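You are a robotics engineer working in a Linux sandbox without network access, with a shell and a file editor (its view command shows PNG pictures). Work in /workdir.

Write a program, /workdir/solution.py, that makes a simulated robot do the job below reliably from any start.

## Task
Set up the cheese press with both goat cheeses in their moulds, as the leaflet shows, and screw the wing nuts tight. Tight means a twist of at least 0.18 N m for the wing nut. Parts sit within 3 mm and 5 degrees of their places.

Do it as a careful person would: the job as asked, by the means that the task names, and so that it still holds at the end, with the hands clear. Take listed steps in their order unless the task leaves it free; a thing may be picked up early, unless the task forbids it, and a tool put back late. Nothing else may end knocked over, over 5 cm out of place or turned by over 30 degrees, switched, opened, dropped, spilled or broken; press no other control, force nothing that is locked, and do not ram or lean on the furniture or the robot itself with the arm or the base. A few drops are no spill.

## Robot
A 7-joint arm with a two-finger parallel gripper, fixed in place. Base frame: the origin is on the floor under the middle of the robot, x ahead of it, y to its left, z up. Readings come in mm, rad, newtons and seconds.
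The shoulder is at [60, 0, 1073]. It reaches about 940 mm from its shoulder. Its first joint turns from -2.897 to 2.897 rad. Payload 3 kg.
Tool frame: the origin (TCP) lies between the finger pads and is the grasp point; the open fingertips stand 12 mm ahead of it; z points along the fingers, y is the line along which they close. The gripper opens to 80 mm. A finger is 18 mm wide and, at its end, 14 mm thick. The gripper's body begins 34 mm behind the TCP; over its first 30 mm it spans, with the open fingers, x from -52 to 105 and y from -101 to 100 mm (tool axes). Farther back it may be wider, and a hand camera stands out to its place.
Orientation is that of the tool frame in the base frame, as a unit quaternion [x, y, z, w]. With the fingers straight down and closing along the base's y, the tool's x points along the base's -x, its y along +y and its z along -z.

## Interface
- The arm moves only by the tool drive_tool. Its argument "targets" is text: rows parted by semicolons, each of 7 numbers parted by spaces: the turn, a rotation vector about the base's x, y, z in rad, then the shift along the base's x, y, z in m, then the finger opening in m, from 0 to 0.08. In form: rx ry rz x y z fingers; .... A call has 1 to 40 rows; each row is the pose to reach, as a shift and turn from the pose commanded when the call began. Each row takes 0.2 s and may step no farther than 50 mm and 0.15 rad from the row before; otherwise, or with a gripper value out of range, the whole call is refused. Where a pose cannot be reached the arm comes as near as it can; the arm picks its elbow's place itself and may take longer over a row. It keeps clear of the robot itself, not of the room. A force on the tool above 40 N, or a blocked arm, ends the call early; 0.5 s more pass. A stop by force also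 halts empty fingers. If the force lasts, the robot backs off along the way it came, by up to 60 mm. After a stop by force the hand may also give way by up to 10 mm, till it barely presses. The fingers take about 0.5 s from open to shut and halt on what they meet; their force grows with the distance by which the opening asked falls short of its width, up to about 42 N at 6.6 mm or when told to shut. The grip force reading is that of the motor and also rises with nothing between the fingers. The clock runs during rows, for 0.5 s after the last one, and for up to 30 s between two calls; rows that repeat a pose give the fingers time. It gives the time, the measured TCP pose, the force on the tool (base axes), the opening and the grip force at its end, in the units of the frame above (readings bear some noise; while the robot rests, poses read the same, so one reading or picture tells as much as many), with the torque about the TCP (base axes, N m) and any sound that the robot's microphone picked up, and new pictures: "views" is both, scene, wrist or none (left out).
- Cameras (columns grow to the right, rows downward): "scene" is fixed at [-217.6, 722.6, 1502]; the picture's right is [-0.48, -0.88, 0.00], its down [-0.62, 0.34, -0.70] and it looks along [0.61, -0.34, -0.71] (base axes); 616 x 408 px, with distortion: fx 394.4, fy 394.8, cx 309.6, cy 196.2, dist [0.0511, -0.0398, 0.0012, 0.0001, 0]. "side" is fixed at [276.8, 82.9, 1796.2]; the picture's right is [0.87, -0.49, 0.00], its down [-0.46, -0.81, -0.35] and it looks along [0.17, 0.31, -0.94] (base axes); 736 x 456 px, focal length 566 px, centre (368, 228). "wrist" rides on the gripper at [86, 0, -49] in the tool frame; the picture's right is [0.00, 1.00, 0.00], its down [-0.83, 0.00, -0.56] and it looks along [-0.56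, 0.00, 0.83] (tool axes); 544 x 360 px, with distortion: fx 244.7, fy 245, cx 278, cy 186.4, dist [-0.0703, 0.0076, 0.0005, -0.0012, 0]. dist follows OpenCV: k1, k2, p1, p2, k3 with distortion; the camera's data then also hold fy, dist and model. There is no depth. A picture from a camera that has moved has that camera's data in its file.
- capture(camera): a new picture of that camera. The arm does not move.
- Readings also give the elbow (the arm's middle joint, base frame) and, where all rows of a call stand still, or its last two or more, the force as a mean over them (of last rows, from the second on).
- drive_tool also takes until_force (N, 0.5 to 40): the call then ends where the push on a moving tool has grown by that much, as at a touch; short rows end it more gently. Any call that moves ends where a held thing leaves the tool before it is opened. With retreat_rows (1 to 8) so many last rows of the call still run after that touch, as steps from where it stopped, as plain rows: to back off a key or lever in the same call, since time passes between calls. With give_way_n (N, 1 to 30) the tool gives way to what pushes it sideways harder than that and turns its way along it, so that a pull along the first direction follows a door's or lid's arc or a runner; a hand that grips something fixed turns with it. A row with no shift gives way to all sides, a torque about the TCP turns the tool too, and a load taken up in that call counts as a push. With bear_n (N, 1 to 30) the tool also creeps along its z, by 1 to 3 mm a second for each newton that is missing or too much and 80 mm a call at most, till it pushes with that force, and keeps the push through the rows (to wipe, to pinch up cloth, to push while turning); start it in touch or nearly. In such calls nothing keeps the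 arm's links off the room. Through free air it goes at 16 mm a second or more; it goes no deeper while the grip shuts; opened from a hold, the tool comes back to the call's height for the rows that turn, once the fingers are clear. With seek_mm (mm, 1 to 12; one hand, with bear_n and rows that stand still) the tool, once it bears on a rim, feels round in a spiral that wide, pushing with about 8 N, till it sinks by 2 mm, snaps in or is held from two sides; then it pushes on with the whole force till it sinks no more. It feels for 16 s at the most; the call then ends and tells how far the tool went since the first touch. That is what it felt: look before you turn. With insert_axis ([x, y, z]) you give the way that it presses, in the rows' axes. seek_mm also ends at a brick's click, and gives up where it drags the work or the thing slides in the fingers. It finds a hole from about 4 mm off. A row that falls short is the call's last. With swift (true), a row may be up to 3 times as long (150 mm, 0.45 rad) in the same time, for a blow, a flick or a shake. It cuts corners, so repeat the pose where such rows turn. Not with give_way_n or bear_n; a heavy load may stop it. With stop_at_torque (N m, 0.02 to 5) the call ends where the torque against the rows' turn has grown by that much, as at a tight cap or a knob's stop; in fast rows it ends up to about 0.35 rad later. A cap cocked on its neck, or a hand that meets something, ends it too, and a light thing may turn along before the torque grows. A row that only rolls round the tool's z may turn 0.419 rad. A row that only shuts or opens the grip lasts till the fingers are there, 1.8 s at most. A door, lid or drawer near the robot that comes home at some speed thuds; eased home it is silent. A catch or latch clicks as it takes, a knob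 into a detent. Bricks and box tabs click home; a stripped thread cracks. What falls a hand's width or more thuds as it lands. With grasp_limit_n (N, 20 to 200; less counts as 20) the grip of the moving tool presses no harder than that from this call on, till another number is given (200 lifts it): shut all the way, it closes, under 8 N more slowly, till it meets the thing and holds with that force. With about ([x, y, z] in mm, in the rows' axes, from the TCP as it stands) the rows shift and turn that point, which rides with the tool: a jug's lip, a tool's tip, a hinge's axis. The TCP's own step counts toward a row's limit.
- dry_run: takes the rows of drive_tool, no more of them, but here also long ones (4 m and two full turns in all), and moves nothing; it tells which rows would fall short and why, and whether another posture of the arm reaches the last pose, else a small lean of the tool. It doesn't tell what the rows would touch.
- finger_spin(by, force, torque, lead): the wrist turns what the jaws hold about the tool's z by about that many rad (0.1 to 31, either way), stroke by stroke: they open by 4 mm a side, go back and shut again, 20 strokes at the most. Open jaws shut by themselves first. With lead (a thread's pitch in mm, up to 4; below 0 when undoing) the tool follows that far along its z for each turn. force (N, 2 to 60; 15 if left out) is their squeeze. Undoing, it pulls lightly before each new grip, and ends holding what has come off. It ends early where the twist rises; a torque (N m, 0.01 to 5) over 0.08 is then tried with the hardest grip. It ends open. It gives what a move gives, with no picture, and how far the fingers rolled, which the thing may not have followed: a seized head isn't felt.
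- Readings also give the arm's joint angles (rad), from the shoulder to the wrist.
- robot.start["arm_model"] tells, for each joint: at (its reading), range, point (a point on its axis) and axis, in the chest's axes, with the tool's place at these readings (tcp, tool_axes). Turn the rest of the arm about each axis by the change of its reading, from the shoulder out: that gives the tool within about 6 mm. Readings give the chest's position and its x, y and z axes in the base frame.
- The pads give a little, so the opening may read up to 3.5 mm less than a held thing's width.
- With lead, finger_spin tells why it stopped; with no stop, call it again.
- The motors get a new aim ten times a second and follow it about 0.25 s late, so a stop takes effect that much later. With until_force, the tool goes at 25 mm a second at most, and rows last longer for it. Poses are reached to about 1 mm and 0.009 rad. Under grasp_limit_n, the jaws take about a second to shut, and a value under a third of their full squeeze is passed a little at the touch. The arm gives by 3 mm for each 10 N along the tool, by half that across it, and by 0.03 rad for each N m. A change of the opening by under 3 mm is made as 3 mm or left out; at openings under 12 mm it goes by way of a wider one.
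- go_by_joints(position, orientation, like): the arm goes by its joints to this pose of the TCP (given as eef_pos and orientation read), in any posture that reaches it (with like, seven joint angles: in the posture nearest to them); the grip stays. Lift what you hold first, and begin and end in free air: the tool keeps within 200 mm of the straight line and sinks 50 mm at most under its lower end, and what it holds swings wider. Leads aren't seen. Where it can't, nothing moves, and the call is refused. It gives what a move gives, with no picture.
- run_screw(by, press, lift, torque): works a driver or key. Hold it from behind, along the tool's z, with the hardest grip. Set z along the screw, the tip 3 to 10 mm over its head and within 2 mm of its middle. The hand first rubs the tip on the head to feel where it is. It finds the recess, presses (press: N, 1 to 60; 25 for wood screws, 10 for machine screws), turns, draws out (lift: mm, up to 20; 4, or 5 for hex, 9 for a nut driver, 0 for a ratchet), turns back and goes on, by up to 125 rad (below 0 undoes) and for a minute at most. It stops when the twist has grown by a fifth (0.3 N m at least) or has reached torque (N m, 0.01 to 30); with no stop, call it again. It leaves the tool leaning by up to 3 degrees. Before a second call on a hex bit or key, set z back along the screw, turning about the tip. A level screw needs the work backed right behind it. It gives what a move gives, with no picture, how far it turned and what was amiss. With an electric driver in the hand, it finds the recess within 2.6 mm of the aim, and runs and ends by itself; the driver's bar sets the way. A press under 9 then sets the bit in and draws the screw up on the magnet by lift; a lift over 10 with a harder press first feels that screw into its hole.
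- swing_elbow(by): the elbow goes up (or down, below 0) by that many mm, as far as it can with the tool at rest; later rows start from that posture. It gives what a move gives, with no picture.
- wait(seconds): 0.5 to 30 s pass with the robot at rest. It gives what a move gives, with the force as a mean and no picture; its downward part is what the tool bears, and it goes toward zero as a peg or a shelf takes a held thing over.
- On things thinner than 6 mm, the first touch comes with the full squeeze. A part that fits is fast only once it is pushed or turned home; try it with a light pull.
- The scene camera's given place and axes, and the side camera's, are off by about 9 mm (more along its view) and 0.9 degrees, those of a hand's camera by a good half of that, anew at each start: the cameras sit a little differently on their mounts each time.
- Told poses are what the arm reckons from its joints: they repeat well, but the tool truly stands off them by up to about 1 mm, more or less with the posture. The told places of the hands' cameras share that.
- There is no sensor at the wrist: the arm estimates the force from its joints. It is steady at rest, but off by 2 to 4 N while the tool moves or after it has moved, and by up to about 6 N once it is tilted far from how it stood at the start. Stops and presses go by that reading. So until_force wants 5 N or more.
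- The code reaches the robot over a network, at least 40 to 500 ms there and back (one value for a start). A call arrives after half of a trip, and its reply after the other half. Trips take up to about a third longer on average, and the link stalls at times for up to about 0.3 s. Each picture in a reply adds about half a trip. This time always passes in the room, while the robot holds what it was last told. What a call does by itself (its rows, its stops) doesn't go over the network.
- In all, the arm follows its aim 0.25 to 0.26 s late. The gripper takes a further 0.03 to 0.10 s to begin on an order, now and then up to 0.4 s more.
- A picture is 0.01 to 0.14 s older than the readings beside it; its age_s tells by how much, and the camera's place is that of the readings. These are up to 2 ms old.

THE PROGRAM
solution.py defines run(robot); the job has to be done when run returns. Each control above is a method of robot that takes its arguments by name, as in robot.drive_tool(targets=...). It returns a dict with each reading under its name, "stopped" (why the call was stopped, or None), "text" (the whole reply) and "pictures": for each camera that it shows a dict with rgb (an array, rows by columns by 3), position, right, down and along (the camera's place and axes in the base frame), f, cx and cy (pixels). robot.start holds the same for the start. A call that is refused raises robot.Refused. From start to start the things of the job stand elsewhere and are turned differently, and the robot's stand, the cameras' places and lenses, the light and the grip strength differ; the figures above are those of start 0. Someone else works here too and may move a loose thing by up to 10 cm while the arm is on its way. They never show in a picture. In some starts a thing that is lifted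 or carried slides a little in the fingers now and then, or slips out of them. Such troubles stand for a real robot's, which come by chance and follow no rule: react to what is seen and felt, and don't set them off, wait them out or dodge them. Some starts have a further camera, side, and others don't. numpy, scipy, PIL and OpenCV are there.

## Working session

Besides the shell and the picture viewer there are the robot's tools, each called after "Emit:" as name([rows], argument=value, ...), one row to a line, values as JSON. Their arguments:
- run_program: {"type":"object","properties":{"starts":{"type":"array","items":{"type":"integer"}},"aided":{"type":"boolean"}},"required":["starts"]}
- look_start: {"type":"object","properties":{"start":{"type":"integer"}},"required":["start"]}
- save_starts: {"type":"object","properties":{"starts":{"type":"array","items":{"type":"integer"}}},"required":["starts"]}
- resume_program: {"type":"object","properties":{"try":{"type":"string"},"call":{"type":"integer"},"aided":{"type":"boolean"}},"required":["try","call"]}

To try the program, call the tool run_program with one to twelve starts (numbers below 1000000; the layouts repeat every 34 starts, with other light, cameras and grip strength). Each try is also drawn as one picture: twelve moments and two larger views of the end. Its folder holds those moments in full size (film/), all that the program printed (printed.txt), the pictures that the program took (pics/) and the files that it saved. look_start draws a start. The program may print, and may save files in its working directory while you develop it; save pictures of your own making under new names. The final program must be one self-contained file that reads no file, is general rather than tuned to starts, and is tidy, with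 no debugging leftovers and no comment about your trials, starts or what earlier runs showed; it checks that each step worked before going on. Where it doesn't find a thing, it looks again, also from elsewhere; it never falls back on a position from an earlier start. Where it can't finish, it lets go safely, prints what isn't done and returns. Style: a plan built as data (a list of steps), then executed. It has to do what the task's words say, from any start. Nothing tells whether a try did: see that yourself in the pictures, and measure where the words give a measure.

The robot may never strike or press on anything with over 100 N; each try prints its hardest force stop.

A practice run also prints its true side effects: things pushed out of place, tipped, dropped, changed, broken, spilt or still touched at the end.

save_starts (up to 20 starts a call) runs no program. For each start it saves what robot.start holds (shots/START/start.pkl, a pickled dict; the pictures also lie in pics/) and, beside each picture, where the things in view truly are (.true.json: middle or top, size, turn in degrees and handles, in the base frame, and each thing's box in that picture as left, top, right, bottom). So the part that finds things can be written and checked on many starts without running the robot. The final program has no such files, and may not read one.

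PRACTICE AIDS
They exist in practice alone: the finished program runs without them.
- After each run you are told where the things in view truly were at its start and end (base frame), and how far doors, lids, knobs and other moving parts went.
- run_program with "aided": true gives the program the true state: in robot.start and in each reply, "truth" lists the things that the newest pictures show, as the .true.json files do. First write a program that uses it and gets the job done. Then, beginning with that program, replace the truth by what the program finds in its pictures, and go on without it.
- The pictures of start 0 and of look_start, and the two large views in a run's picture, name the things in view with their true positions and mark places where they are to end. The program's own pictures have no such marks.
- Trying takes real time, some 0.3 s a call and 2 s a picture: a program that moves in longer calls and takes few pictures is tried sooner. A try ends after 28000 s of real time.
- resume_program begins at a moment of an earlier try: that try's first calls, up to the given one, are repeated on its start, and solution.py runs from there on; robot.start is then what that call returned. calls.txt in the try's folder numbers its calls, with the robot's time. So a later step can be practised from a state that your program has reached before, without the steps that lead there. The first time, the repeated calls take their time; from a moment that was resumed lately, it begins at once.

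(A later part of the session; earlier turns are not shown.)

```bash
cd /workdir && cat src/e_arm.py src/f_room.py src/j_screw.py src/k_job.py src/z_run.py
```

```text
# ---------------------------------------------------------------- the arm

DOWN = np.diag([-1.0, 1.0, -1.0])
OPEN, RELEASE, REACH = 80.0, 9.0, 940.0


class Setback(Exception):
    """A step did not go as it should; the text says what was seen or felt."""


class Kinematics:
    """Works out joint angles for many tool poses at once."""

    def __init__(self, start):
        model = start["arm_model"]
        chest = Pose(np.transpose(start["chest axes"]), start["chest position"])
        self.at, (self.low, self.high) = np.array(model["at"]), np.transpose(model["range"]).astype(float)
        self.low[3] = 0.5   # short of a stretched elbow
        self.points, self.axes = chest(model["point"]), unit(np.array(model["axis"])) @ chest.R.T
        self.tool = Pose(Rotation.from_quat(start["orientation"]).as_matrix(), start["eef_pos"])
        self.shoulder = self.points[0]

    def chain(self, q):
        R, p = np.tile(np.eye(3), (len(q), 1, 1)), np.zeros((len(q), 3))
        axes, points = [], []
        for axis, point, change in zip(self.axes, self.points, (q - self.at).T):
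            axes.append(R @ axis)
            points.append(R @ point + p)
            R = R @ Rotation.from_rotvec(change[:, None] * axis).as_matrix()
            p = points[-1] - R @ point
        return R @ self.tool.R, R @ self.tool.p + p, np.stack(axes, 1), np.stack(points, 1)

    def azimuth(self, p):
        return heading((p - self.shoulder).T)

    def upright_at(self, p, yaw=0.0):
        """Fingers straight down at p, with the camera toward the robot when yaw is 0."""
        return Pose(turn(Z, self.azimuth(np.asarray(p)) + yaw) @ DOWN, p)

    def toward(self, q, goal_R, goal_p, free, damping):
        """How far the tool is off the goals, and the least change of the free joints that brings it nearer."""
        R, p, axes, points = self.chain(q)
        miss = np.c_[(goal_p - p) / 400, Rotation.from_matrix(goal_R @ R.transpose(0, 2, 1)).as_rotvec()]
        rates = np.concatenate([np.cross(axes, p[:, None] - points) / 400, axes], 2) * np.reshape(free, (-1, 1))
        step = rates @ np.linalg.solve(rates.transpose(0, 2, 1) @ rates + damping * np.eye(6), miss[..., None])
        return np.linalg.norm(miss, axis=1), step[..., 0]

    def slack(self, q):
        return np.minimum(q - self.low, self.high - q).min(-1)

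    def solve(self, poses):
        """Joint angles with the elbow up, and how far they stay from their stops (below 0: out of reach)."""
        goal_R, goal_p = np.array([pose.R for pose in poses]), np.array([pose.p for pose in poses])
        q = np.tile([0.0, 0.5, 0.0, 1.8, 0.0, 0.85, 0.0], (len(poses), 1))
        q[:, 0] = np.radians(self.azimuth(goal_p))
        spin, middle = goal_R.transpose(0, 2, 1) @ self.chain(q)[0], (self.low[6] + self.high[6]) / 2
        q[:, 6] -= np.arctan2(spin[:, 1, 0] - spin[:, 0, 1], spin[:, 0, 0] + spin[:, 1, 1])
        for i in range(1, 24):
            error, step = self.toward(q, goal_R, goal_p, np.arange(7) != 2, 0.05 * 0.7 ** i)
            q[:, :6] = (q + step.clip(-0.4, 0.4)).clip(self.low, self.high)[:, :6]
            q[:, 6] = (q[:, 6] + step[:, 6] - middle + np.pi) % (2 * np.pi) + middle - np.pi
        return q, np.where(error < 0.002, self.slack(q), -error - 0.1)

    def follow(self, joints, poses):
        """The joint angles that the arm goes through along the poses, or None if it meets a stop or has to jump."""
        track, least = [joints[None]], min(self.slack(joints) - 0.01, 0.02)
        for pose in poses:
            q = track[-1]
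            for _ in range(3):
                error, step = self.toward(q, pose.R, pose.p, 1, 1e-4)
                q = q + step
            if error[0] > 0.02 or self.slack(q[0]) < least or np.abs(q - track[-1]).max() > 0.6:
                return None
            track.append(q)
        return np.vstack(track[1:])


class Hand:
    """Drives the tool and keeps its latest readings."""

    def __init__(self, robot):
        self.robot, self.arm, self.mount = robot, Kinematics(robot.start), Mount()
        self.opening, self.bias = OPEN, Pose()
        self.read(robot.start)

    def read(self, reply):
        self.reply, self.view = reply, None
        told = Pose(Rotation.from_quat(reply["orientation"]).as_matrix(), reply["eef_pos"])
        self.pose = Pose(self.bias.R @ told.R, told.p + self.bias.p)
        self.width, self.twist = reply["grip_width"], -float(self.pose.R[:, 2] @ reply["moment"])
        self.joints = np.array(reply["joint angles"])
        if "wrist" in (reply.get("pictures") or {}):
            self.see(reply["pictures"]["wrist"])

    def see(self, picture):
        """The camera's told place is finer than the tool's, so it also corrects the latter."""
        self.view = View(picture, self.mount, self.width)
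        seen = self.view.tool()
        self.bias = self.bias.nudged(0.5 * self.pose.step_to(seen))
        self.pose = seen
        return self.view

    def look(self):
        return self.view or self.see(self.robot.capture(camera="wrist")["pictures"]["wrist"])

    def drive(self, poses, openings=None, origin=None, **options):
        """Run through the poses, one a row, and tell why the robot stopped early, if it did.

        origin is the pose last asked for, where a load keeps the tool off it."""
        openings = [self.opening] * len(poses) if openings is None else openings
        for first in range(0, len(poses), 40):
            start = origin if origin and not first else self.pose
            rows = [np.r_[start.step_to(pose) * (1, 1, 1, 1e-3, 1e-3, 1e-3), opening / 1000]
                    for pose, opening in zip(poses[first:first + 40], openings[first:])]
            targets = ";".join(" ".join(f"{value:.6f}" for value in row) for row in rows)
            extra = {name: value for name, value in options.items() if name != "views" or first + 40 >= len(poses)}
            self.read(self.robot.drive_tool(targets=targets, **extra))
            self.opening = openings[first + len(rows) - 1]
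            if self.reply["stopped"]:
                return self.reply["stopped"]
            if np.linalg.norm(self.pose.step_to(poses[first + len(rows) - 1]) * (80, 80, 80, 1, 1, 1)) > 9:
                return "it fell short"
        return None

    def line(self, goal, pace=30.0, settle=1, **options):
        return self.drive(between(self.pose, goal, pace) + [goal] * settle, **options)

    def raise_elbow(self):
        """The elbow wanders sideways as the tool moves about, while all poses are planned with it up."""
        for _ in range(3):
            if min(abs(self.joints[1:3])) > 0.33:
                self.read(self.robot.swing_elbow(by=200))

    def grip(self, opening, rows=2, **options):
        return self.drive([self.pose] * rows, [float(np.clip(opening, 0, OPEN))] * rows, **options)


def between(a, b, pace=30.0, twist=None, ease=False):
    """Poses along the straight way from a to b; twist is the roll about the tool's z, in degrees."""
    swing = shortest_turn(a.R[:, 2], b.R[:, 2])
    rest = (swing @ a.R).T @ b.R
    roll = heading(rest[:, 0])
    if twist is not None:
        roll += 360 * round((twist - roll) / 360)
    swing = Rotation.from_matrix(swing).as_rotvec()
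    count = max(np.linalg.norm(b.p - a.p) / pace, np.hypot(np.linalg.norm(swing), np.radians(roll)) / 0.13, 1)
    speeds = np.ones(int(np.ceil(count)))
    if ease and count > 2:
        speeds = np.r_[0.4, speeds, 0.4]
    return [Pose(Rotation.from_rotvec(swing * t).as_matrix() @ a.R @ turn(Z, roll * t), a.p + (b.p - a.p) * t)
            for t in np.cumsum(speeds) / speeds.sum()]


def divided(poses, pace):
    """The way from the first of the poses through the others, in steps no longer than pace."""
    return [step for a, b in zip(poses, poses[1:]) for step in between(a, b, pace)]


# ---------------------------------------------------------------- keeping clear

def shell(front, back, spacing):
    """Points on the skin of a block between two rectangles, each given as (x0, x1, y0, y1, z)."""
    front, back = np.array(front, float), np.array(back, float)
    depths = np.linspace(0, 1, int(abs(back[4] - front[4]) / spacing) + 2)
    points = []
    for t in depths:
        x0, x1, y0, y1, z = front + (back - front) * t
        points += [(x, y, z) for x in np.linspace(x0, x1, int((x1 - x0) / spacing) + 2)
                   for y in np.linspace(y0, y1, int((y1 - y0) / spacing) + 2)
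                   if t in (0, 1) or x in (x0, x1) or y in (y0, y1)]
    return np.array(points)


FINGER_SKIN = np.vstack([shell((-9, 9, 0, 14, 12), (-9, 9, 0, 15, -6), 5),
                         shell((-10, 10, 4, 16, -8), (-10.5, 10.5, 2, 26, -34), 8)])
BODY_SKIN = np.vstack([shell((-20, 20, -101, 101, -34), (-31, 31, -102, 102, -100), 11),
                       shell((-52, -20, -17, 17, -40), (-52, -20, -17, 17, -85), 11),
                       shell((-34, 34, -102, 102, -105), (-45, 45, -95, 95, -150), 25),
                       shell((-45, 45, -45, 45, -105), (-55, 55, -55, 55, -260), 30),
                       NOMINAL_MOUNT(shell((-14, 14, -14, 14, 1), (-14, 14, -14, 14, -27), 10)),
                       np.linspace((86, 0, -58), (30, 0, -88), 8)])
BALL = unit(np.array([(x, y, z) for x in (-1, 0, 1) for y in (-1, 0, 1) for z in (-1, 0) if x or y or z], float))


def placed(points, poses):
    return points @ np.array([pose.R.T for pose in poses]) + np.array([pose.p for pose in poses])[:, None]


def column(body, pose, xy, grow):
    """The heights at which upright lines through xy enter and leave a convex body."""
    normals = body.planes[:, :3] @ pose.R.T
    rest = xy @ normals[:, :2].T + (body.planes[:, 3] - normals @ pose.p - grow)
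    level = -rest / np.where(np.abs(normals[:, 2]) < 1e-6, 1e-6, normals[:, 2])
    roof = normals[:, 2] > -1e-6
    return level[..., ~roof].max(-1), level[..., roof].min(-1)


def finger_points(poses, opening):
    """Points on both fingers at each pose, for one opening or one for each."""
    skin = FINGER_SKIN + Y * np.reshape(opening, (-1, 1, 1)) / 2
    return placed(np.concatenate([skin, skin * (1, -1, 1)], 1), poses)


class Relief:
    """The height of everything on the table. What is clear of it may also rise or sink there straight.

    unknown is how high things may stand that are not among those given."""
    CELL = 1.5
    MARGINS = np.array([0, 1.5, 3, 4.5, 6, 9, 12, 18])

    def __init__(self, things, table_z, unknown=0.0):
        self.table_z = table_z
        corners = np.vstack([[(600, 0, 0)]] + [t.pose(t.shape.corners) for t in things])[:, :2]
        self.origin = corners.min(0) - 30
        top = np.full(((corners.max(0) + 30 - self.origin) / self.CELL).astype(int), table_z + unknown, np.float32)
        for thing in things:
            for body, *hollows in thing.shape.solids:
                cells = ((thing.pose(body.corners)[:, :2] - self.origin) / self.CELL).astype(int)
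                window = tuple(slice(a, b + 2) for a, b in zip(cells.min(0), cells.max(0)))
                xy = np.moveaxis(np.mgrid[window], 0, -1) * self.CELL + self.origin
                low, high = column(body, thing.pose, xy, 0.3)
                for hollow in hollows:
                    floor, roof = column(hollow, thing.pose, xy, 0.3)
                    high = np.where((roof >= high - 0.01) & (hollow.distance(
                        thing.pose.inv()(np.dstack([xy, high - 3]))) < -0.5), floor, high)
                top[window] = np.maximum(top[window], np.where(high > low, high - 0.3, 0))
        discs = [cv2.getStructuringElement(cv2.MORPH_ELLIPSE, (2 * round(margin / self.CELL) + 1,) * 2)
                 for margin in self.MARGINS]
        self.tops = np.stack([cv2.dilate(top, disc) for disc in discs], -1)

    def heights(self, points):
        cells = np.rint((points[..., :2] - self.origin) / self.CELL).astype(int)
        cells = cells.clip(0, np.array(self.tops.shape[:2]) - 1)
        return self.tops[cells[..., 0], cells[..., 1]]

    def room(self, points, above=np.inf):
        """For each set of points, the widest margin that it keeps (-1 if none); upward, no more than above."""
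        gaps = (points[..., 2:] - self.heights(points)).min(-2)
        return np.r_[-1, self.MARGINS][(gaps >= np.minimum(self.MARGINS, above).clip(0.7)).sum(-1)]

    def finger_room(self, poses, opening, above=1.0):
        return self.room(finger_points(poses, opening), above)

    def shortfall(self, points, margin=1):
        """For each set of points, how far it must rise to just touch the heights widened by MARGINS[margin]."""
        return (self.heights(points)[..., margin] - points[..., 2]).max(-1)

    def arm_room(self, arm, poses, joints):
        """The margin that the hand's body and the forearm keep at each pose."""
        points = arm.chain(joints)[3]
        links = [points[:, 4:5] + (points[:, 3:4] - points[:, 4:5]) * t + BALL * 85 for t in (0, 0.3, 0.6)]
        return self.room(np.concatenate([placed(BODY_SKIN, poses)] + links, 1))

    def postures(self, arm, poses):
        """Joint angles for the poses, their distance from the stops, and the margin that the arm keeps."""
        joints, slack = arm.solve(poses)
        return joints, slack, self.arm_room(arm, poses, joints)


def route(hand, goal, relief, load=None, pace=38.0):
    """Poses that take the tool up, across and down to the goal, clear of everything; load: points it carries.

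    Where it has to, the way across bows sideways, or the tool banks to keep the wrist from going straight."""
    here, arm = hand.pose, hand.arm
    change = np.degrees(arm.solve([goal])[0][0] - hand.joints)
    twist = change[6] - change[0] - change[2]
    inward = unit((arm.shoulder - (here.p + goal.p) / 2) * (1, 1, 0))
    lowest = max(here.p[2], goal.p[2])
    far = np.linalg.norm((goal.p - here.p)[:2]) > 100
    detours = [(0, 0, 0), (80, 0, 0), (160, 0, 0), (-100, 0, 0), (0, 0.6, 0), (0, -0.6, 0), (0, 0, 170), (0, 0, -170)]
    ways = product((0, 15, 30, 50, 75, 100, 130, 170, 230, 300), detours)
    for rise, (bow, bank, roll) in sorted(ways, key=lambda way: way[0] + np.abs(way[1]) @ (0.5, 80, 0.2)):
        top, over = (pose.shifted(Z * (lowest + rise - pose.p[2])) for pose in (here, goal))
        across = between(top, over, pace, twist + roll, ease=True)
        swell = np.sin(np.linspace(0, np.pi, len(across) + 1)[1:])
        bowed = [pose.nudged(np.r_[inward * bank, inward * bow] * share) for pose, share in zip(across, swell)]
        across = divided([top] + bowed, 48)
        fine = divided([top] + across, 13)
        points = finger_points(fine, max(hand.opening, hand.width))
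        if load is not None:
            points = np.concatenate([points, placed(load, fine)], 1)
        if relief.room(points).min() < 12 or (far and points[..., 2].min() < relief.table_z + LOOSE_HEIGHT):
            continue
        up, down = (between(a, b, pace, ease=True) if abs(a.p[2] - b.p[2]) > 1 else []
                    for a, b in ((here, top), (over, goal)))
< truncated lines 288-310 >
...h the noise of the arm's readings

    def __init__(self, bench):
        self.bench, self.hand = bench, bench.hand
        self.start = self.at = self.aim = None
        self.idle_twists = []

    def pose(self, at):
        """The tool's pose so many degrees into a stroke, following the thread."""
        return Pose(self.start.R @ turn(Z, at), self.start.p - Z * THREAD_PITCH * at / 360)

    def roll(self, to, pace):
        return [self.pose(at) for at in np.linspace(self.at, to, int(np.ceil(abs(to - self.at) / pace)) + 1)[1:]]

    def move(self, poses, openings=None, **options):
        stopped = self.hand.drive(poses, openings, self.aim, **options)
        self.aim = self.hand.pose if stopped else poses[-1]
        return stopped

    def seize(self, nut):
        hand = self.hand
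        self.start = hand.arm.upright_at(nut.pose(Z * self.OVER_FOOT), self.WOUND_BACK)
        self.at = (heading(self.start.R[:, 0]) - heading(nut.pose.R[:, 0]) + 20) % 180 - 20
        self.start.p[2] += THREAD_PITCH * self.at / 360
        self.aim = self.pose(self.at)
        self.bench.go(self.aim.shifted(Z * 36), opening=self.CLEAR_OF_WINGS)
        self.bench.review(nut)
        self.bench.views = []
        self.start.p[:2] = nut.pose(Z * 9)[:2]
        self.aim = self.pose(self.at)
        if hand.line(self.aim, 10, until_force=8):
            raise Setback("the fingers met something on their way down to the nut")
        self.close()

    def close(self):
        self.idle_twists.append(self.hand.twist)
        self.hand.grip(0, grasp_limit_n=200)
        if abs(self.hand.width - self.BOSS) > 2.5:
            raise Setback(f"the fingers closed to {self.hand.width:.0f} mm, not on the nut's boss")

    def wind_back(self):
        self.start, self.at = self.start.shifted(-Z * THREAD_PITCH / 2), self.at - 180
        back = [Pose(self.start.R @ turn(Z, at), self.pose(self.at).p) for at in self.at + np.arange(7, -1, -1) * 22.5]
        rows = [self.aim] + back + back[-1:]
        if self.move(rows, [self.CLEAR_OF_WINGS] * len(rows)):
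            raise Setback("the hand could not turn back around the nut")
        self.close()

    def turn(self, degrees, pace, twist):
        """Turn on by that much, at so many degrees a row; tell whether the twist grew by that much first."""
        while degrees > 0.5:
            if self.at > 179:
                self.wind_back()
            to = min(self.at + degrees, 180)
            rows = self.roll(to, pace)[:39]
            stopped = self.move(rows + rows[-1:], stop_at_torque=twist)
            reached = (heading((self.start.R.T @ self.aim.R)[:, 0]) + 90) % 360 - 90
            degrees, self.at = degrees - (reached - self.at), reached
            if stopped and "torque" not in stopped:
                raise Setback(f"the nut could not be turned ({stopped})")
            if stopped:
                return True
        return False

    def tighten(self):
        """Turn on in ever smaller steps till three of them in a row have taken the twist of a tight nut."""
        twists, turned = [0.0] * 3, 0
        while np.mean(twists[-3:]) < self.TIGHT or min(twists[-3:]) < self.TIGHT / 2:
            if turned > 1440:
                raise Setback("the nut turns without getting tight")
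            step = np.interp(max(twists[-2:]), (0.12, 0.2, self.TIGHT), (60, 24, 8))
            stopped = self.turn(step, 6, 0.7)
            twists.append(self.TIGHT if stopped else self.hand.twist - np.median(self.idle_twists))
            turned += step
        return np.mean(twists[-3:])

    def release(self, nut):
        """Let go, and note that the nut has come along with the fingers."""
        nut.pose = Pose(turn(Z, heading(self.aim.R[:, 0])), self.aim.p - Z * self.OVER_FOOT)
        self.move([self.aim] * 2, [self.CLEAR_OF_WINGS] * 2)
        self.hand.line(self.hand.pose.shifted(Z * 40), 12)


# ---------------------------------------------------------------- the job

LEVELS = {"pan": 15.0, "mould": 18.5, "cheese": 23.0, "follower": 57.0, "bar": 97.0, "nut": ROD_TOP - 5}
SPANS = {"pan": 0.0, "mould": SEAT_X, "cheese": SEAT_X, "follower": SEAT_X, "bar": 0.0, "nut": ROD_X}
FILLINGS = ("cheese", "follower")
OFF_CENTRE = {"mould": 1.1, "cheese": 1.6}    # what passes; the follower's play comes on top of the mould's offset


def bearers(kind, side):
    """The parts that are watched while this one goes in, since they have to be in their places for it."""
    return [("mould", side)] if kind in FILLINGS else [("bar", 0)] if kind == "nut" else []


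class Job:
    """The steps of setting up the press. Each one checks its result and raises a Setback if it is amiss."""

    def __init__(self, robot):
        self.hand = Hand(robot)
        self.bench = Bench(self.hand)
        self.mover, self.screwer = Mover(self.bench), Screwer(self.bench)
        self.parts, self.tries = {}, Counter()

    def survey(self):
        self.bench.survey()

    def seat(self, kind, side):
        """The place of a part in the press; what goes into a mould follows that mould most of the way."""
        base = self.bench.base.pose
        seat = Pose(base.R, base((side * SPANS[kind], 0, LEVELS[kind])))
        if kind in FILLINGS:
            seat.p[:2] += 0.7 * (self.parts["mould", side].pose(Z * MOULD_H) - seat.p)[:2]
        return seat

    def goal(self, kind, side):
        spins = (0, 180) if kind in ("pan", "bar") else range(0, 360, 15)
        guides = [self.bench.base] * (kind not in FILLINGS) + [self.parts[below] for below in bearers(kind, side)]
        leeway = {"cheese": dict(drop=45.0, press=0.0, force=6.0), "follower": dict(drop=10.0),
                  "nut": dict(slack=2.0, press=0.0, pace=0.45, short=0.8)}
        return Goal(lambda: [self.seat(kind, side) @ Pose(turn(Z, spin)) for spin in spins], guides,
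                    **leeway.get(kind, {}))

    def seated(self, thing, side):
        """Whether a part, as last seen, is in its place: a nut anywhere on its rod, a cheese anywhere in its mould.

        The rod and the mould hold these two straighter than the pictures can tell."""
        seat = self.seat(thing.kind, side)
        off = seat.inv()(thing.centre()) - thing.shape.centre
        aside, tilt = np.hypot(*off[:2]), thing.pose.tilt()
        if thing.kind == "nut":
            return aside < 8 and off[2] < 2.5 and tilt < 25
        if thing.kind == "cheese":
            return aside < 9 and abs(off[2]) < 7
        askew = angle(thing.pose.R[:, 0], seat.R[:, 0]) if thing.kind in ("pan", "bar") else 0
        return aside < 3.5 and abs(off[2]) < 3 and tilt < 7 and min(askew, 180 - askew) < 4

    def spare(self, kind, side):
        """The loose part of that kind to take next: one that has dropped into this place, else the least tried."""
        bench, seat = self.bench, self.seat(kind, side)
        if all(t in self.parts.values() for t in bench.of_kind(kind)):
            bench.complete([kind])
        loose = [t for t in bench.of_kind(kind) if t not in self.parts.values()]
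        if not loose:
            raise Setback(f"no {kind} is to be seen")
        for thing in (t for t in loose if not t.quality):
            if np.hypot(*(thing.pose.p - seat.p)[:2]) < 40:
                thing.pose = seat
                bench.inspect(thing)
            if not thing.sure():
                bench.locate(thing)
        return min(loose, key=lambda t: (np.hypot(*(t.centre() - seat.p)[:2]) > 30, self.tries[t],
                                         np.linalg.norm(t.pose.p - self.hand.arm.shoulder)))

    def stages(self, thing):
        """Goals on the way for a part that can't go straight to its place: turned toward upright, or only moved."""
        tilt = thing.pose.tilt()
        if on_edge(thing):
            yield self.mover.rest(thing, [turn(X, 90), turn(X, -90)])
        elif tilt < (40 if thing.kind == "nut" else 135):
            yield self.mover.rest(thing, [np.eye(3)])
        if thing.kind != "nut" and tilt > (40 if thing.kind in ROUND_HOLDS else 135):
            lean = 90 if tilt > 135 else 30
            yield self.mover.rest(thing, [turn(X, lean) @ turn(Z, a) for a in range(0, 360, 30)])
        if thing.kind == "nut" and tilt > 40:
            rolls = (-NUT_ROLL, NUT_ROLL, 180 - NUT_ROLL, 180 + NUT_ROLL)
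            yield self.mover.rest(thing, [turn(X, 90) @ turn(Z, roll) for roll in rolls])
        if thing.kind == "nut" and tilt > 150:
            yield self.mover.rest(thing, [turn(X, NUT_SLUMP), turn(X, NUT_SLUMP) @ turn(Z, 180)])
        yield self.mover.rest(thing, [thing.pose.R])

    def place(self, kind, side):
        """Bring a part into its place, unless it is there; after a setback, its twin is tried first."""
        if not self.bench.base.sure():
            self.bench.locate(self.bench.base)
        for below in bearers(kind, side):
            if not (below in self.parts and self.parts[below].sure()):
                self.place(*below)
        thing = self.parts.pop((kind, side), None) or self.spare(kind, side)
        self.tries[thing] += 1
        for _ in range(6):
            self.bench.locate(thing)
            if self.seated(thing, side):
                break
            if on_edge(thing) and self.mover.shove(thing):
                continue
            final = self.goal(kind, side)
            goal, grip = self.mover.choose(thing, chain([final], self.stages(thing)))
            if goal is None:
                if self.mover.shove(thing):
                    continue
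                raise Setback(f"the {kind} lies where the fingers can't take it")
            self.mover.take(thing, grip)
            self.mover.put(goal)
            if goal is final and (self.bench.refit(thing, 3.0, ()) or 0) > 0.5 and self.seated(thing, side):
                break
        else:
            raise Setback(f"the {kind} does not stay in its place")
        self.parts[kind, side] = thing

    def offset(self, kind, side):
        """The shift that would bring a mould or its cheese to the middle of their place, from the latest pictures."""
        bench, thing = self.bench, self.parts[kind, side]
        thing.pose = self.seat(kind, side)
        fit([thing], bench.views, bench.others(thing), (4, 3, 2, 1.4, 1, 1), level=True)
        return (bench.base.pose(X * side * SEAT_X) - thing.pose.p) * (1, 1, 0)

    def centre(self, side):
        """The cheese's fall leaves it and its mould anywhere within their play; slide them to the middle."""
        for leeway in (0, 0, 0.3, 0.3, 0.6, 1.0):
            self.place("cheese", side)
            shifts = {kind: self.offset(kind, side) for kind in OFF_CENTRE}
            amiss = [kind for kind, shift in shifts.items() if np.linalg.norm(shift) > OFF_CENTRE[kind] + leeway]
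            if not amiss:
                return
            self.mover.slide(self.parts[amiss[0], side], shifts[amiss[0]])
        raise Setback(f"the {amiss[0]} does not slide to the middle of its place")

    def gap(self, side):
        """See to it that the nut is on its rod, and tell how far it is above the top of a level bar."""
        self.place("nut", side)
        return self.bench.base.pose.inv()(self.parts["nut", side].pose.p)[2] - LEVELS["bar"] - BAR_H

    def run_down(self, side):
        """Screw a nut down till it meets the bar, but no farther: alone it would only tip the bar."""
        gap = self.gap(side)
        while gap > 1.5:
            nut = self.parts["nut", side]
            self.screwer.seize(nut)
            stiff = self.screwer.turn(360 * gap / THREAD_PITCH, 18, 0.7)
            self.screwer.release(nut)
            before, gap = gap, self.gap(side)
            if gap > max(1.5, before - 0.7):
                raise Setback("the nut is stiff on its rod" if stiff else "the nut does not go down its rod")

    def tighten(self, side):
        self.run_down(side)
        nut = self.parts["nut", side]
        self.screwer.seize(nut)
        twist = self.screwer.tighten()
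        self.screwer.release(nut)
        print(f"The nut took a twist of {twist:.2f} N m.")

    def check(self):
        """Look at the finished press from three sides. The followers' height vouches for the hidden cheeses."""
        bench = self.bench
        views = bench.views = []
        for _ in range(3):
            bench.look_at(bench.base.pose(Z * 80), 220, None, [view.tool() for view in views])
        bench.refit(bench.base, 3.0, ())
        for (kind, side), thing in self.parts.items():
            if kind != "cheese":
                fit([thing], views, bench.others(thing), (3, 2, 1.4, 1, 1), hold=10)
                shows = support(thing, views, bench.others(thing))[0] > 0.35 and self.seated(thing, side)
                if not (shows or (bench.inspect(thing) and self.seated(thing, side))):
                    raise Setback(f"the {kind} is not in its place")

    def withdraw(self):
        hand = self.hand
        hand.line(hand.pose.shifted(Z * np.clip(self.bench.table_z + 220 - hand.pose.p[2], 1, 100)), 20)


# ---------------------------------------------------------------- the plan

HANDS = {-1: "left", 1: "right"}
PLAN = [
    ("find the press and its parts", Job.survey),
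    ("set the pan on the base", Job.place, "pan", 0),
    *[(f"stand the {HANDS[side]} mould in the pan", Job.place, "mould", side) for side in SIDES],
    *[(f"put a cheese into the {HANDS[side]} mould", Job.place, "cheese", side) for side in SIDES],
    *[(f"centre the {HANDS[side]} mould and its cheese", Job.centre, side) for side in SIDES],
    *[(f"put a follower on the {HANDS[side]} cheese", Job.place, "follower", side) for side in SIDES],
    ("lay the bar over the rods", Job.place, "bar", 0),
    *[(f"set a wing nut on the {HANDS[side]} rod", Job.place, "nut", side) for side in SIDES],
    *[(f"run the {HANDS[side]} nut down to the bar", Job.run_down, side) for side in SIDES],
    *[(f"tighten the {HANDS[side]} nut", Job.tighten, side) for side in reversed(SIDES)],
    ("check the finished press", Job.check),
]
ATTEMPTS = 8


def guarded(robot, what, action, *arguments):
    """Carry out an action, and tell whether it went without a setback."""
    try:
        action(*arguments)
        return True
    except (Setback, robot.Refused) as setback:
        print(f"Trying to {what}: {setback}.")
    except (ValueError, IndexError, KeyError) as error:
        print(f"Trying to {what}: no way could be worked out ({error!r}).")
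    return False


def run(robot):
    job = Job(robot)
    for number, (what, action, *arguments) in enumerate(PLAN):
        for _ in range(ATTEMPTS):
            if guarded(robot, what, action, job, *arguments):
                break
            guarded(robot, "free the hand", job.mover.recover)
        else:
            print("Not done:", "; ".join(step[0] for step in PLAN[number:]))
            break
    else:
        print("The press is set up and both nuts are tight.")
    guarded(robot, "lift the hand clear", job.withdraw)
```

```bash
cd /workdir && sed -n '/^def route/,$p' src/f_room.py | tail -26; cat src/g_bench.py
```

```text
        swell = np.sin(np.linspace(0, np.pi, len(across) + 1)[1:])
        bowed = [pose.nudged(np.r_[inward * bank, inward * bow] * share) for pose, share in zip(across, swell)]
        across = divided([top] + bowed, 48)
        fine = divided([top] + across, 13)
        points = finger_points(fine, max(hand.opening, hand.width))
        if load is not None:
            points = np.concatenate([points, placed(load, fine)], 1)
        if relief.room(points).min() < 12 or (far and points[..., 2].min() < relief.table_z + LOOSE_HEIGHT):
            continue
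        up, down = (between(a, b, pace, ease=True) if abs(a.p[2] - b.p[2]) > 1 else []
                    for a, b in ((here, top), (over, goal)))
        joints = arm.follow(hand.joints, up + fine + down)
        if joints is not None and relief.arm_room(arm, fine, joints[len(up):][:len(fine)]).min() >= 12:
            return up + across + down
    return None


def leaning(arm, target, yaw, lean):
    """The tool's axes over the target, with the fingers tipped away from the robot by lean."""
    return turn(Z, arm.azimuth(target)) @ turn(Y, -lean) @ turn(Z, yaw) @ DOWN


def viewpoint(arm, target, distance, yaw, lean):
    """The tool pose that aims the camera at the target."""
    R = leaning(arm, target, yaw, lean)
    return Pose(R, target - R @ NOMINAL_MOUNT(Z * distance))


# ---------------------------------------------------------------- what stands where

INVENTORY = {"base": 1, "leaflet": 1, "mould": 2, "cheese": 2, "pan": 1, "follower": 2, "bar": 1, "nut": 2,
             "mould board": 1, "curd board": 1}


class Bench:
    """The things on the table, kept up to date from the hand camera's pictures."""
    SWEEPS = [([], 0, 0, False), ([(-300, 60), (0, 90), (290, 70)], 70, 10, False),
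              ([(-380, 150), (-330, -120), (0, -140), (330, -120), (380, 150)], -30, 10, False), ([], 0, 0, True)]

    def __init__(self, hand):
        self.hand, self.arm, self.palette = hand, hand.arm, Palette()
        self.things, self.views, self.table_z = [], [], TABLE_Z
        self.base = None

    def of_kind(self, kind):
        return [t for t in self.things if t.kind == kind]

    def others(self, thing):
        return [t for t in self.things if t is not thing]

    def relief(self, without=None):
        return Relief(self.others(without), self.table_z)

    def ground(self, p):
        """A level pose on the table under p, turned as the press is."""
        return Pose(turn(Z, heading(self.base.pose.R[:, 0])), (p[0], p[1], self.table_z))

    def go(self, goal, relief=None, load=None, opening=None):
        """Move to the goal and take a picture there."""
        self.hand.opening = self.hand.opening if opening is None else opening
        way = route(self.hand, goal, relief or self.relief(), load)
        if way is None:
            raise Setback("there is no clear way for the hand")
        stopped = self.hand.drive(way + [goal], views="wrist")
        if stopped:
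            raise Setback(f"the hand was stopped on its way ({stopped})")
        self.hand.raise_elbow()
        self.views.append(self.hand.look())
        return self.views[-1]

    def look_at(self, target, distance, relief=None, unlike=(), subject=None, along=(0, 0, 0)):
        """Take a picture of the target from about that far.

        It is best taken from another side than the poses in unlike, with the subject in sight, and along that line."""
        relief = relief or self.relief()
        poses = [viewpoint(self.arm, target, distance * k, yaw, lean) for k in (1, 1.25, 1.6, 2.1)
                 for yaw in range(-80, 190, 20) for lean in (-20, 0, 20, 40)]
        joints, slack, room = relief.postures(self.arm, poses)
        eyes = np.array([pose(NOMINAL_MOUNT.p) for pose in poses]) - target
        costs = np.linalg.norm(eyes, axis=1) / distance * 2 + 0.25 * np.abs(joints - self.hand.joints).max(1)
        costs += 4 * (0.72 - unit(eyes)[:, 2]).clip(0) - 4 * np.abs(unit(eyes) @ along)
        for pose in unlike:
            costs += 6 * (unit(eyes) @ unit(pose(NOMINAL_MOUNT.p) - target) - 0.7).clip(0)
        clear = (slack > 0.2) & (room >= 18) & (relief.finger_room(poses, OPEN, np.inf) >= 18)
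        order = [i for i in np.argsort(costs) if clear[i]]
        if subject:
            points = subject.pose(subject.shape.core)
            shown = {i: unhidden(points, eyes[i] + target, self.others(subject)).mean() for i in order[:40]}
            order = sorted(shown, key=lambda i: costs[i] - 3 * shown[i])
        for i in order[:6]:
            if route(self.hand, poses[i], relief):
                return self.go(poses[i], relief, opening=OPEN)
        raise Setback("there is no place to look from")

    def overlook(self, zones, yaw, lean):
        """Take a picture of each zone from above everything."""
        ceiling = Relief([], self.table_z, LEAFLET_H)
        for zone in sorted(zones, key=lambda z: np.linalg.norm(z - self.hand.pose.p)):
            poses = [viewpoint(self.arm, zone, distance, yaw, lean) for distance in range(300, 640, 10)]
            slack = self.arm.solve(poses)[1]
            high = [pose for pose, s in zip(poses, slack) if pose.p[2] > self.table_z + LEAFLET_H + 42 and s > 0.05]
            relief = self.relief() if self.of_kind("leaflet") else ceiling
            if high and route(self.hand, high[0], relief):
                self.go(high[0], relief, opening=OPEN)

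    def find_base(self):
        ceiling = Relief([], self.table_z, LEAFLET_H)
        self.hand.line(self.hand.pose.shifted(Z * max(1100 - self.hand.pose.p[2], 1)))
        for azimuth, radius in ((15, 430), (-25, 480), (55, 480), (15, 620), (-70, 430), (100, 430)):
            spot = self.arm.shoulder * (1, 1, 0) + turn(Z, azimuth) @ X * radius
            self.go(self.arm.upright_at(spot + Z * 1130), ceiling)
            middle = Pose(turn(Z, azimuth), spot * 1.1 + Z * TABLE_Z)
            for base in Search("base", self.views[-2:], [], self.palette, middle, (380, 560)).find(1):
                away = base.pose.R[:, 1] @ (base.pose.p - self.arm.shoulder) > 0
                base.pose = Pose(turn(Z, heading(base.pose.R[:, 0]) + 180 * (not away)), (*base.pose.p[:2], TABLE_Z))
                return base
        raise Setback("the press's base is nowhere to be seen")

    def survey(self):
        """Find the base, learn on it how the camera sits, and find everything else."""
        self.base = self.find_base()
        self.things = [self.base]
        zones = self.base.pose([(-290, 40, 0), (0, 40, 0), (270, 50, 0)])
        self.overlook(zones, 0, 0)
        self.overlook(zones, 140, 20)
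        fit([self.base], self.views, reaches=(20, 16, 12, 9, 6, 4, 3, 2), mount=self.hand.mount)
        self.palette.adapt(self.base, self.views)
        self.complete(["leaflet"])
        far_views, close = list(self.views), []
        relief = Relief(self.things, self.table_z, LOOSE_HEIGHT if self.of_kind("leaflet") else LEAFLET_H)
        for _ in range(3):
            close.append(self.look_at(self.base.pose(Z * 45), 210, relief, [view.tool() for view in close]))
        fit([self.base], self.views, reaches=(8, 6, 4, 3, 2, 2, 1.5, 1, 1), mount=self.hand.mount)
        self.base.quality = support(self.base, close)[0]
        if not self.base.sure():
            raise Setback("the pictures of the base do not agree with one another")
        self.views = far_views
        self.complete(INVENTORY)

    def missing(self, kind):
        return INVENTORY[kind] - sum(t.sure() for t in self.of_kind(kind))

    def search(self, kinds, middle, reach, wide=False):
        """Search the latest pictures for what is missing or doubtful of these kinds."""
        for kind in filter(self.missing, kinds):
            sure, doubtful = ([t for t in self.things if t.sure() == state] for state in (True, False))
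            search = Search(kind, self.views[-9:], sure, self.palette, self.ground(middle), reach, wide)
            wanted = {other: self.missing(other) for other in INVENTORY}
            self.things = sure + likeliest(search.find(wanted[kind]) + doubtful, wanted)

    def complete(self, kinds):
        """Search the pictures for what is missing of these kinds, and take more of them while anything is."""
        for zones, yaw, lean, wide in self.SWEEPS:
            if any(map(self.missing, kinds)):
                self.overlook([self.base.pose((u, v, 0)) for u, v in zones], yaw, lean)
                self.search(kinds, self.base.pose(Y * 40), (570, 330), wide)

    def refit(self, thing, hold, held):
        """Fit a thing to the pictures, and tell how well the latest bears it out (None: it does not show there)."""
        others = self.others(thing) + list(held)
        if support(thing, self.views[-1:], others)[1] < 2 * thing.shape.radius:
            return None
        trial = Thing(thing.kind, thing.pose)
        fit([trial], best_views(thing, self.views), others, (3, 2, 1.4, 1, 1), hold)
        share = support(trial, self.views[-1:], others)[0]
        if share > 0.35:
            self.move(thing, trial.pose, self.riders(thing))
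        return share

    def on_base(self, thing):
        return (np.abs(self.base.pose.inv()(thing.centre())[:2]) < (120, 55)).all()

    def riders(self, thing):
        """The things that go wherever this one goes, with their poses on it."""
        return {t: thing.pose.inv() @ t.pose for t in self.others(thing) if thing is self.base and self.on_base(t)}

    def move(self, thing, pose, riders):
        thing.pose = pose
        for rider, seat in riders.items():
            rider.pose = pose @ seat

    def review(self, thing, hold=3.0, held=()):
        """Check in the latest picture that the thing is where it was."""
        share = self.refit(thing, hold, held)
        if share is not None and share < 0.4:
            thing.quality = 0.0
            raise Setback(f"the {thing.kind} is not where it was")
        self.settle(thing)

    def settle(self, thing):
        """Pictures tell a small nut's distance poorly, so move it along their line of sight onto level ground."""
        if thing.kind == "nut":
            points = thing.pose(thing.shape.skin)
            ground = self.relief(thing).heights(points)[:, 0]
            gap = points[:, 2].min() - ground.max()
            sight = sum(unit(view.pose().p - thing.centre()) for view in self.views[-3:])
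            if np.ptp(ground) < 1 and ground.max() < self.table_z + BASE_H + 1 and 0.4 < abs(gap) < 4.5:
                thing.pose = thing.pose.shifted(sight / sight[2] * (np.sign(gap) * 0.4 - gap))

    def inspect(self, thing):
        """Look at a thing closely from two sides, and tell whether it is about where it was."""
        self.views = []
        for _ in range(2):
            self.look_at(thing.centre(), 130 + 0.6 * thing.shape.radius, None, [v.tool() for v in self.views], thing)
        if self.on_base(thing):
            self.refit(self.base, 20, ())
        kind, centre = KINDS[thing.kind], thing.centre()
        if kind.sections and (thing.pose.tilt() < 40 or not kind.tumbles):
            likely = leanings(thing.kind, thing.pose)
        else:
            likely = [thing.pose] + attitudes(thing.kind, centre, kind.tumbles)
        for poses in [likely] + [all_attitudes(thing.kind, centre)] * bool(kind.tumbles):
            found = best_fit(thing.kind, poses, self.views, self.others(thing), self.palette)
            if found.sure():
                swapped = thing.kind == "mould" and found.pose.R[:, 2] @ thing.pose.R[:, 2] < 0
                thing.pose, thing.quality = found.reversed() if swapped else found.pose, found.quality
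                empty = all(np.linalg.norm(other.centre() - thing.centre()) > 25 for other in self.of_kind("cheese"))
                if thing.kind == "mould" and empty and not self.find_mouth(thing):
                    self.look_at(thing.centre(), 150, subject=thing, along=thing.pose.R[:, 2])
                    self.find_mouth(thing)
                self.settle(thing)
                return True
        return False

    def find_mouth(self, mould):
        """Both ends of a mould have one outline, but drain holes show in the open one. Tell whether an end was seen."""
        disc = [(x, y, MOULD_H) for x, y in product(np.arange(-20, 20.1, 0.8), repeat=2) if np.hypot(x, y) < 20]
        ends = mould.pose, mould.reversed()
        for view, (near, far) in product(self.views, (ends, ends[::-1])):
            facing = angle(view.pose().p - near(Z * MOULD_H), near.R[:, 2]) < 66
            if facing and view.unobstructed(near(disc), self.others(mould)).all():
                mould.pose = near if view.specks(near(disc)).max() > 0.075 else far
                return True
        return False

    def refind(self, thing):
        """Look for a thing that is not where it was: nearby first, then everywhere."""
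        print(f"Looking for the {thing.kind} again.")
        self.things, self.views = self.others(thing), []
        twins = [t for t in self.of_kind(thing.kind) if t.sure()]
        try:
            relief = Relief(self.things, self.table_z, LOOSE_HEIGHT)
            for _ in range(3):
                self.look_at(thing.centre(), 270, relief, [view.tool() for view in self.views])
            for wide in (False, True):
                self.search([thing.kind], thing.centre(), [150 + thing.shape.radius] * 2, wide)
            self.complete([thing.kind])
        finally:
            found = [t for t in self.of_kind(thing.kind) if t.quality and t not in twins][:1]
            self.things = [t for t in self.things if t not in found] + [thing]
        if not found or np.hypot(*(found[0].centre() - self.arm.shoulder)[:2]) > REACH:
            raise Setback(f"the {thing.kind} is nowhere to be seen within reach")
        thing.pose = found[0].pose

    def locate(self, thing):
        """Bring a thing's pose up to date, wherever it has got to."""
        known, last, thing.quality = thing.quality, thing.pose, 0.0
        riders = self.riders(thing)
        if not (known and self.inspect(thing)):
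            self.refind(thing)
            if thing is self.base and thing.pose.R[:, 0] @ last.R[:, 0] < 0:
                thing.pose = thing.pose @ Pose(turn(Z, 180))
            self.move(thing, thing.pose, riders)
            if not self.inspect(thing):
                self.move(thing, last, riders)
                raise Setback(f"what looked like the {thing.kind} is not it")
        self.move(thing, thing.pose, riders)

    def clearings(self, thing, relief):
        """Level spots beside and before the press, those near the thing and within easy reach first."""
        spots = self.base.pose([(x, y, 0) for x in range(-360, 361, 30) for y in range(-90, 91, 30)])
        disc = [turn(Z, bearing) @ X * radius for radius in range(0, 49, 8) for bearing in range(0, 360, 15)]
        heights = relief.heights(spots[:, None] + disc)
        spots[:, 2] = heights[..., 0].mean(1)
        level = heights[..., 3].max(1) - heights[..., 0].min(1) < 2.5
        spots = spots[level & (spots[:, 2] < self.table_z + BOARD_H + 3)]
        hands = [[self.arm.upright_at(spot + Z * 16, yaw) for spot in spots] for yaw in (0, 90)]
        cramped = sum(relief.postures(self.arm, poses)[2] < 9 for poses in hands if poses)
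        reach = np.linalg.norm((spots - self.arm.shoulder)[:, :2], axis=1)
        way = np.linalg.norm(spots - thing.pose.p, axis=1)
        return spots[np.argsort(way + 3 * (np.abs(reach - 560) - 120).clip(0) + 400 * cramped)]
```

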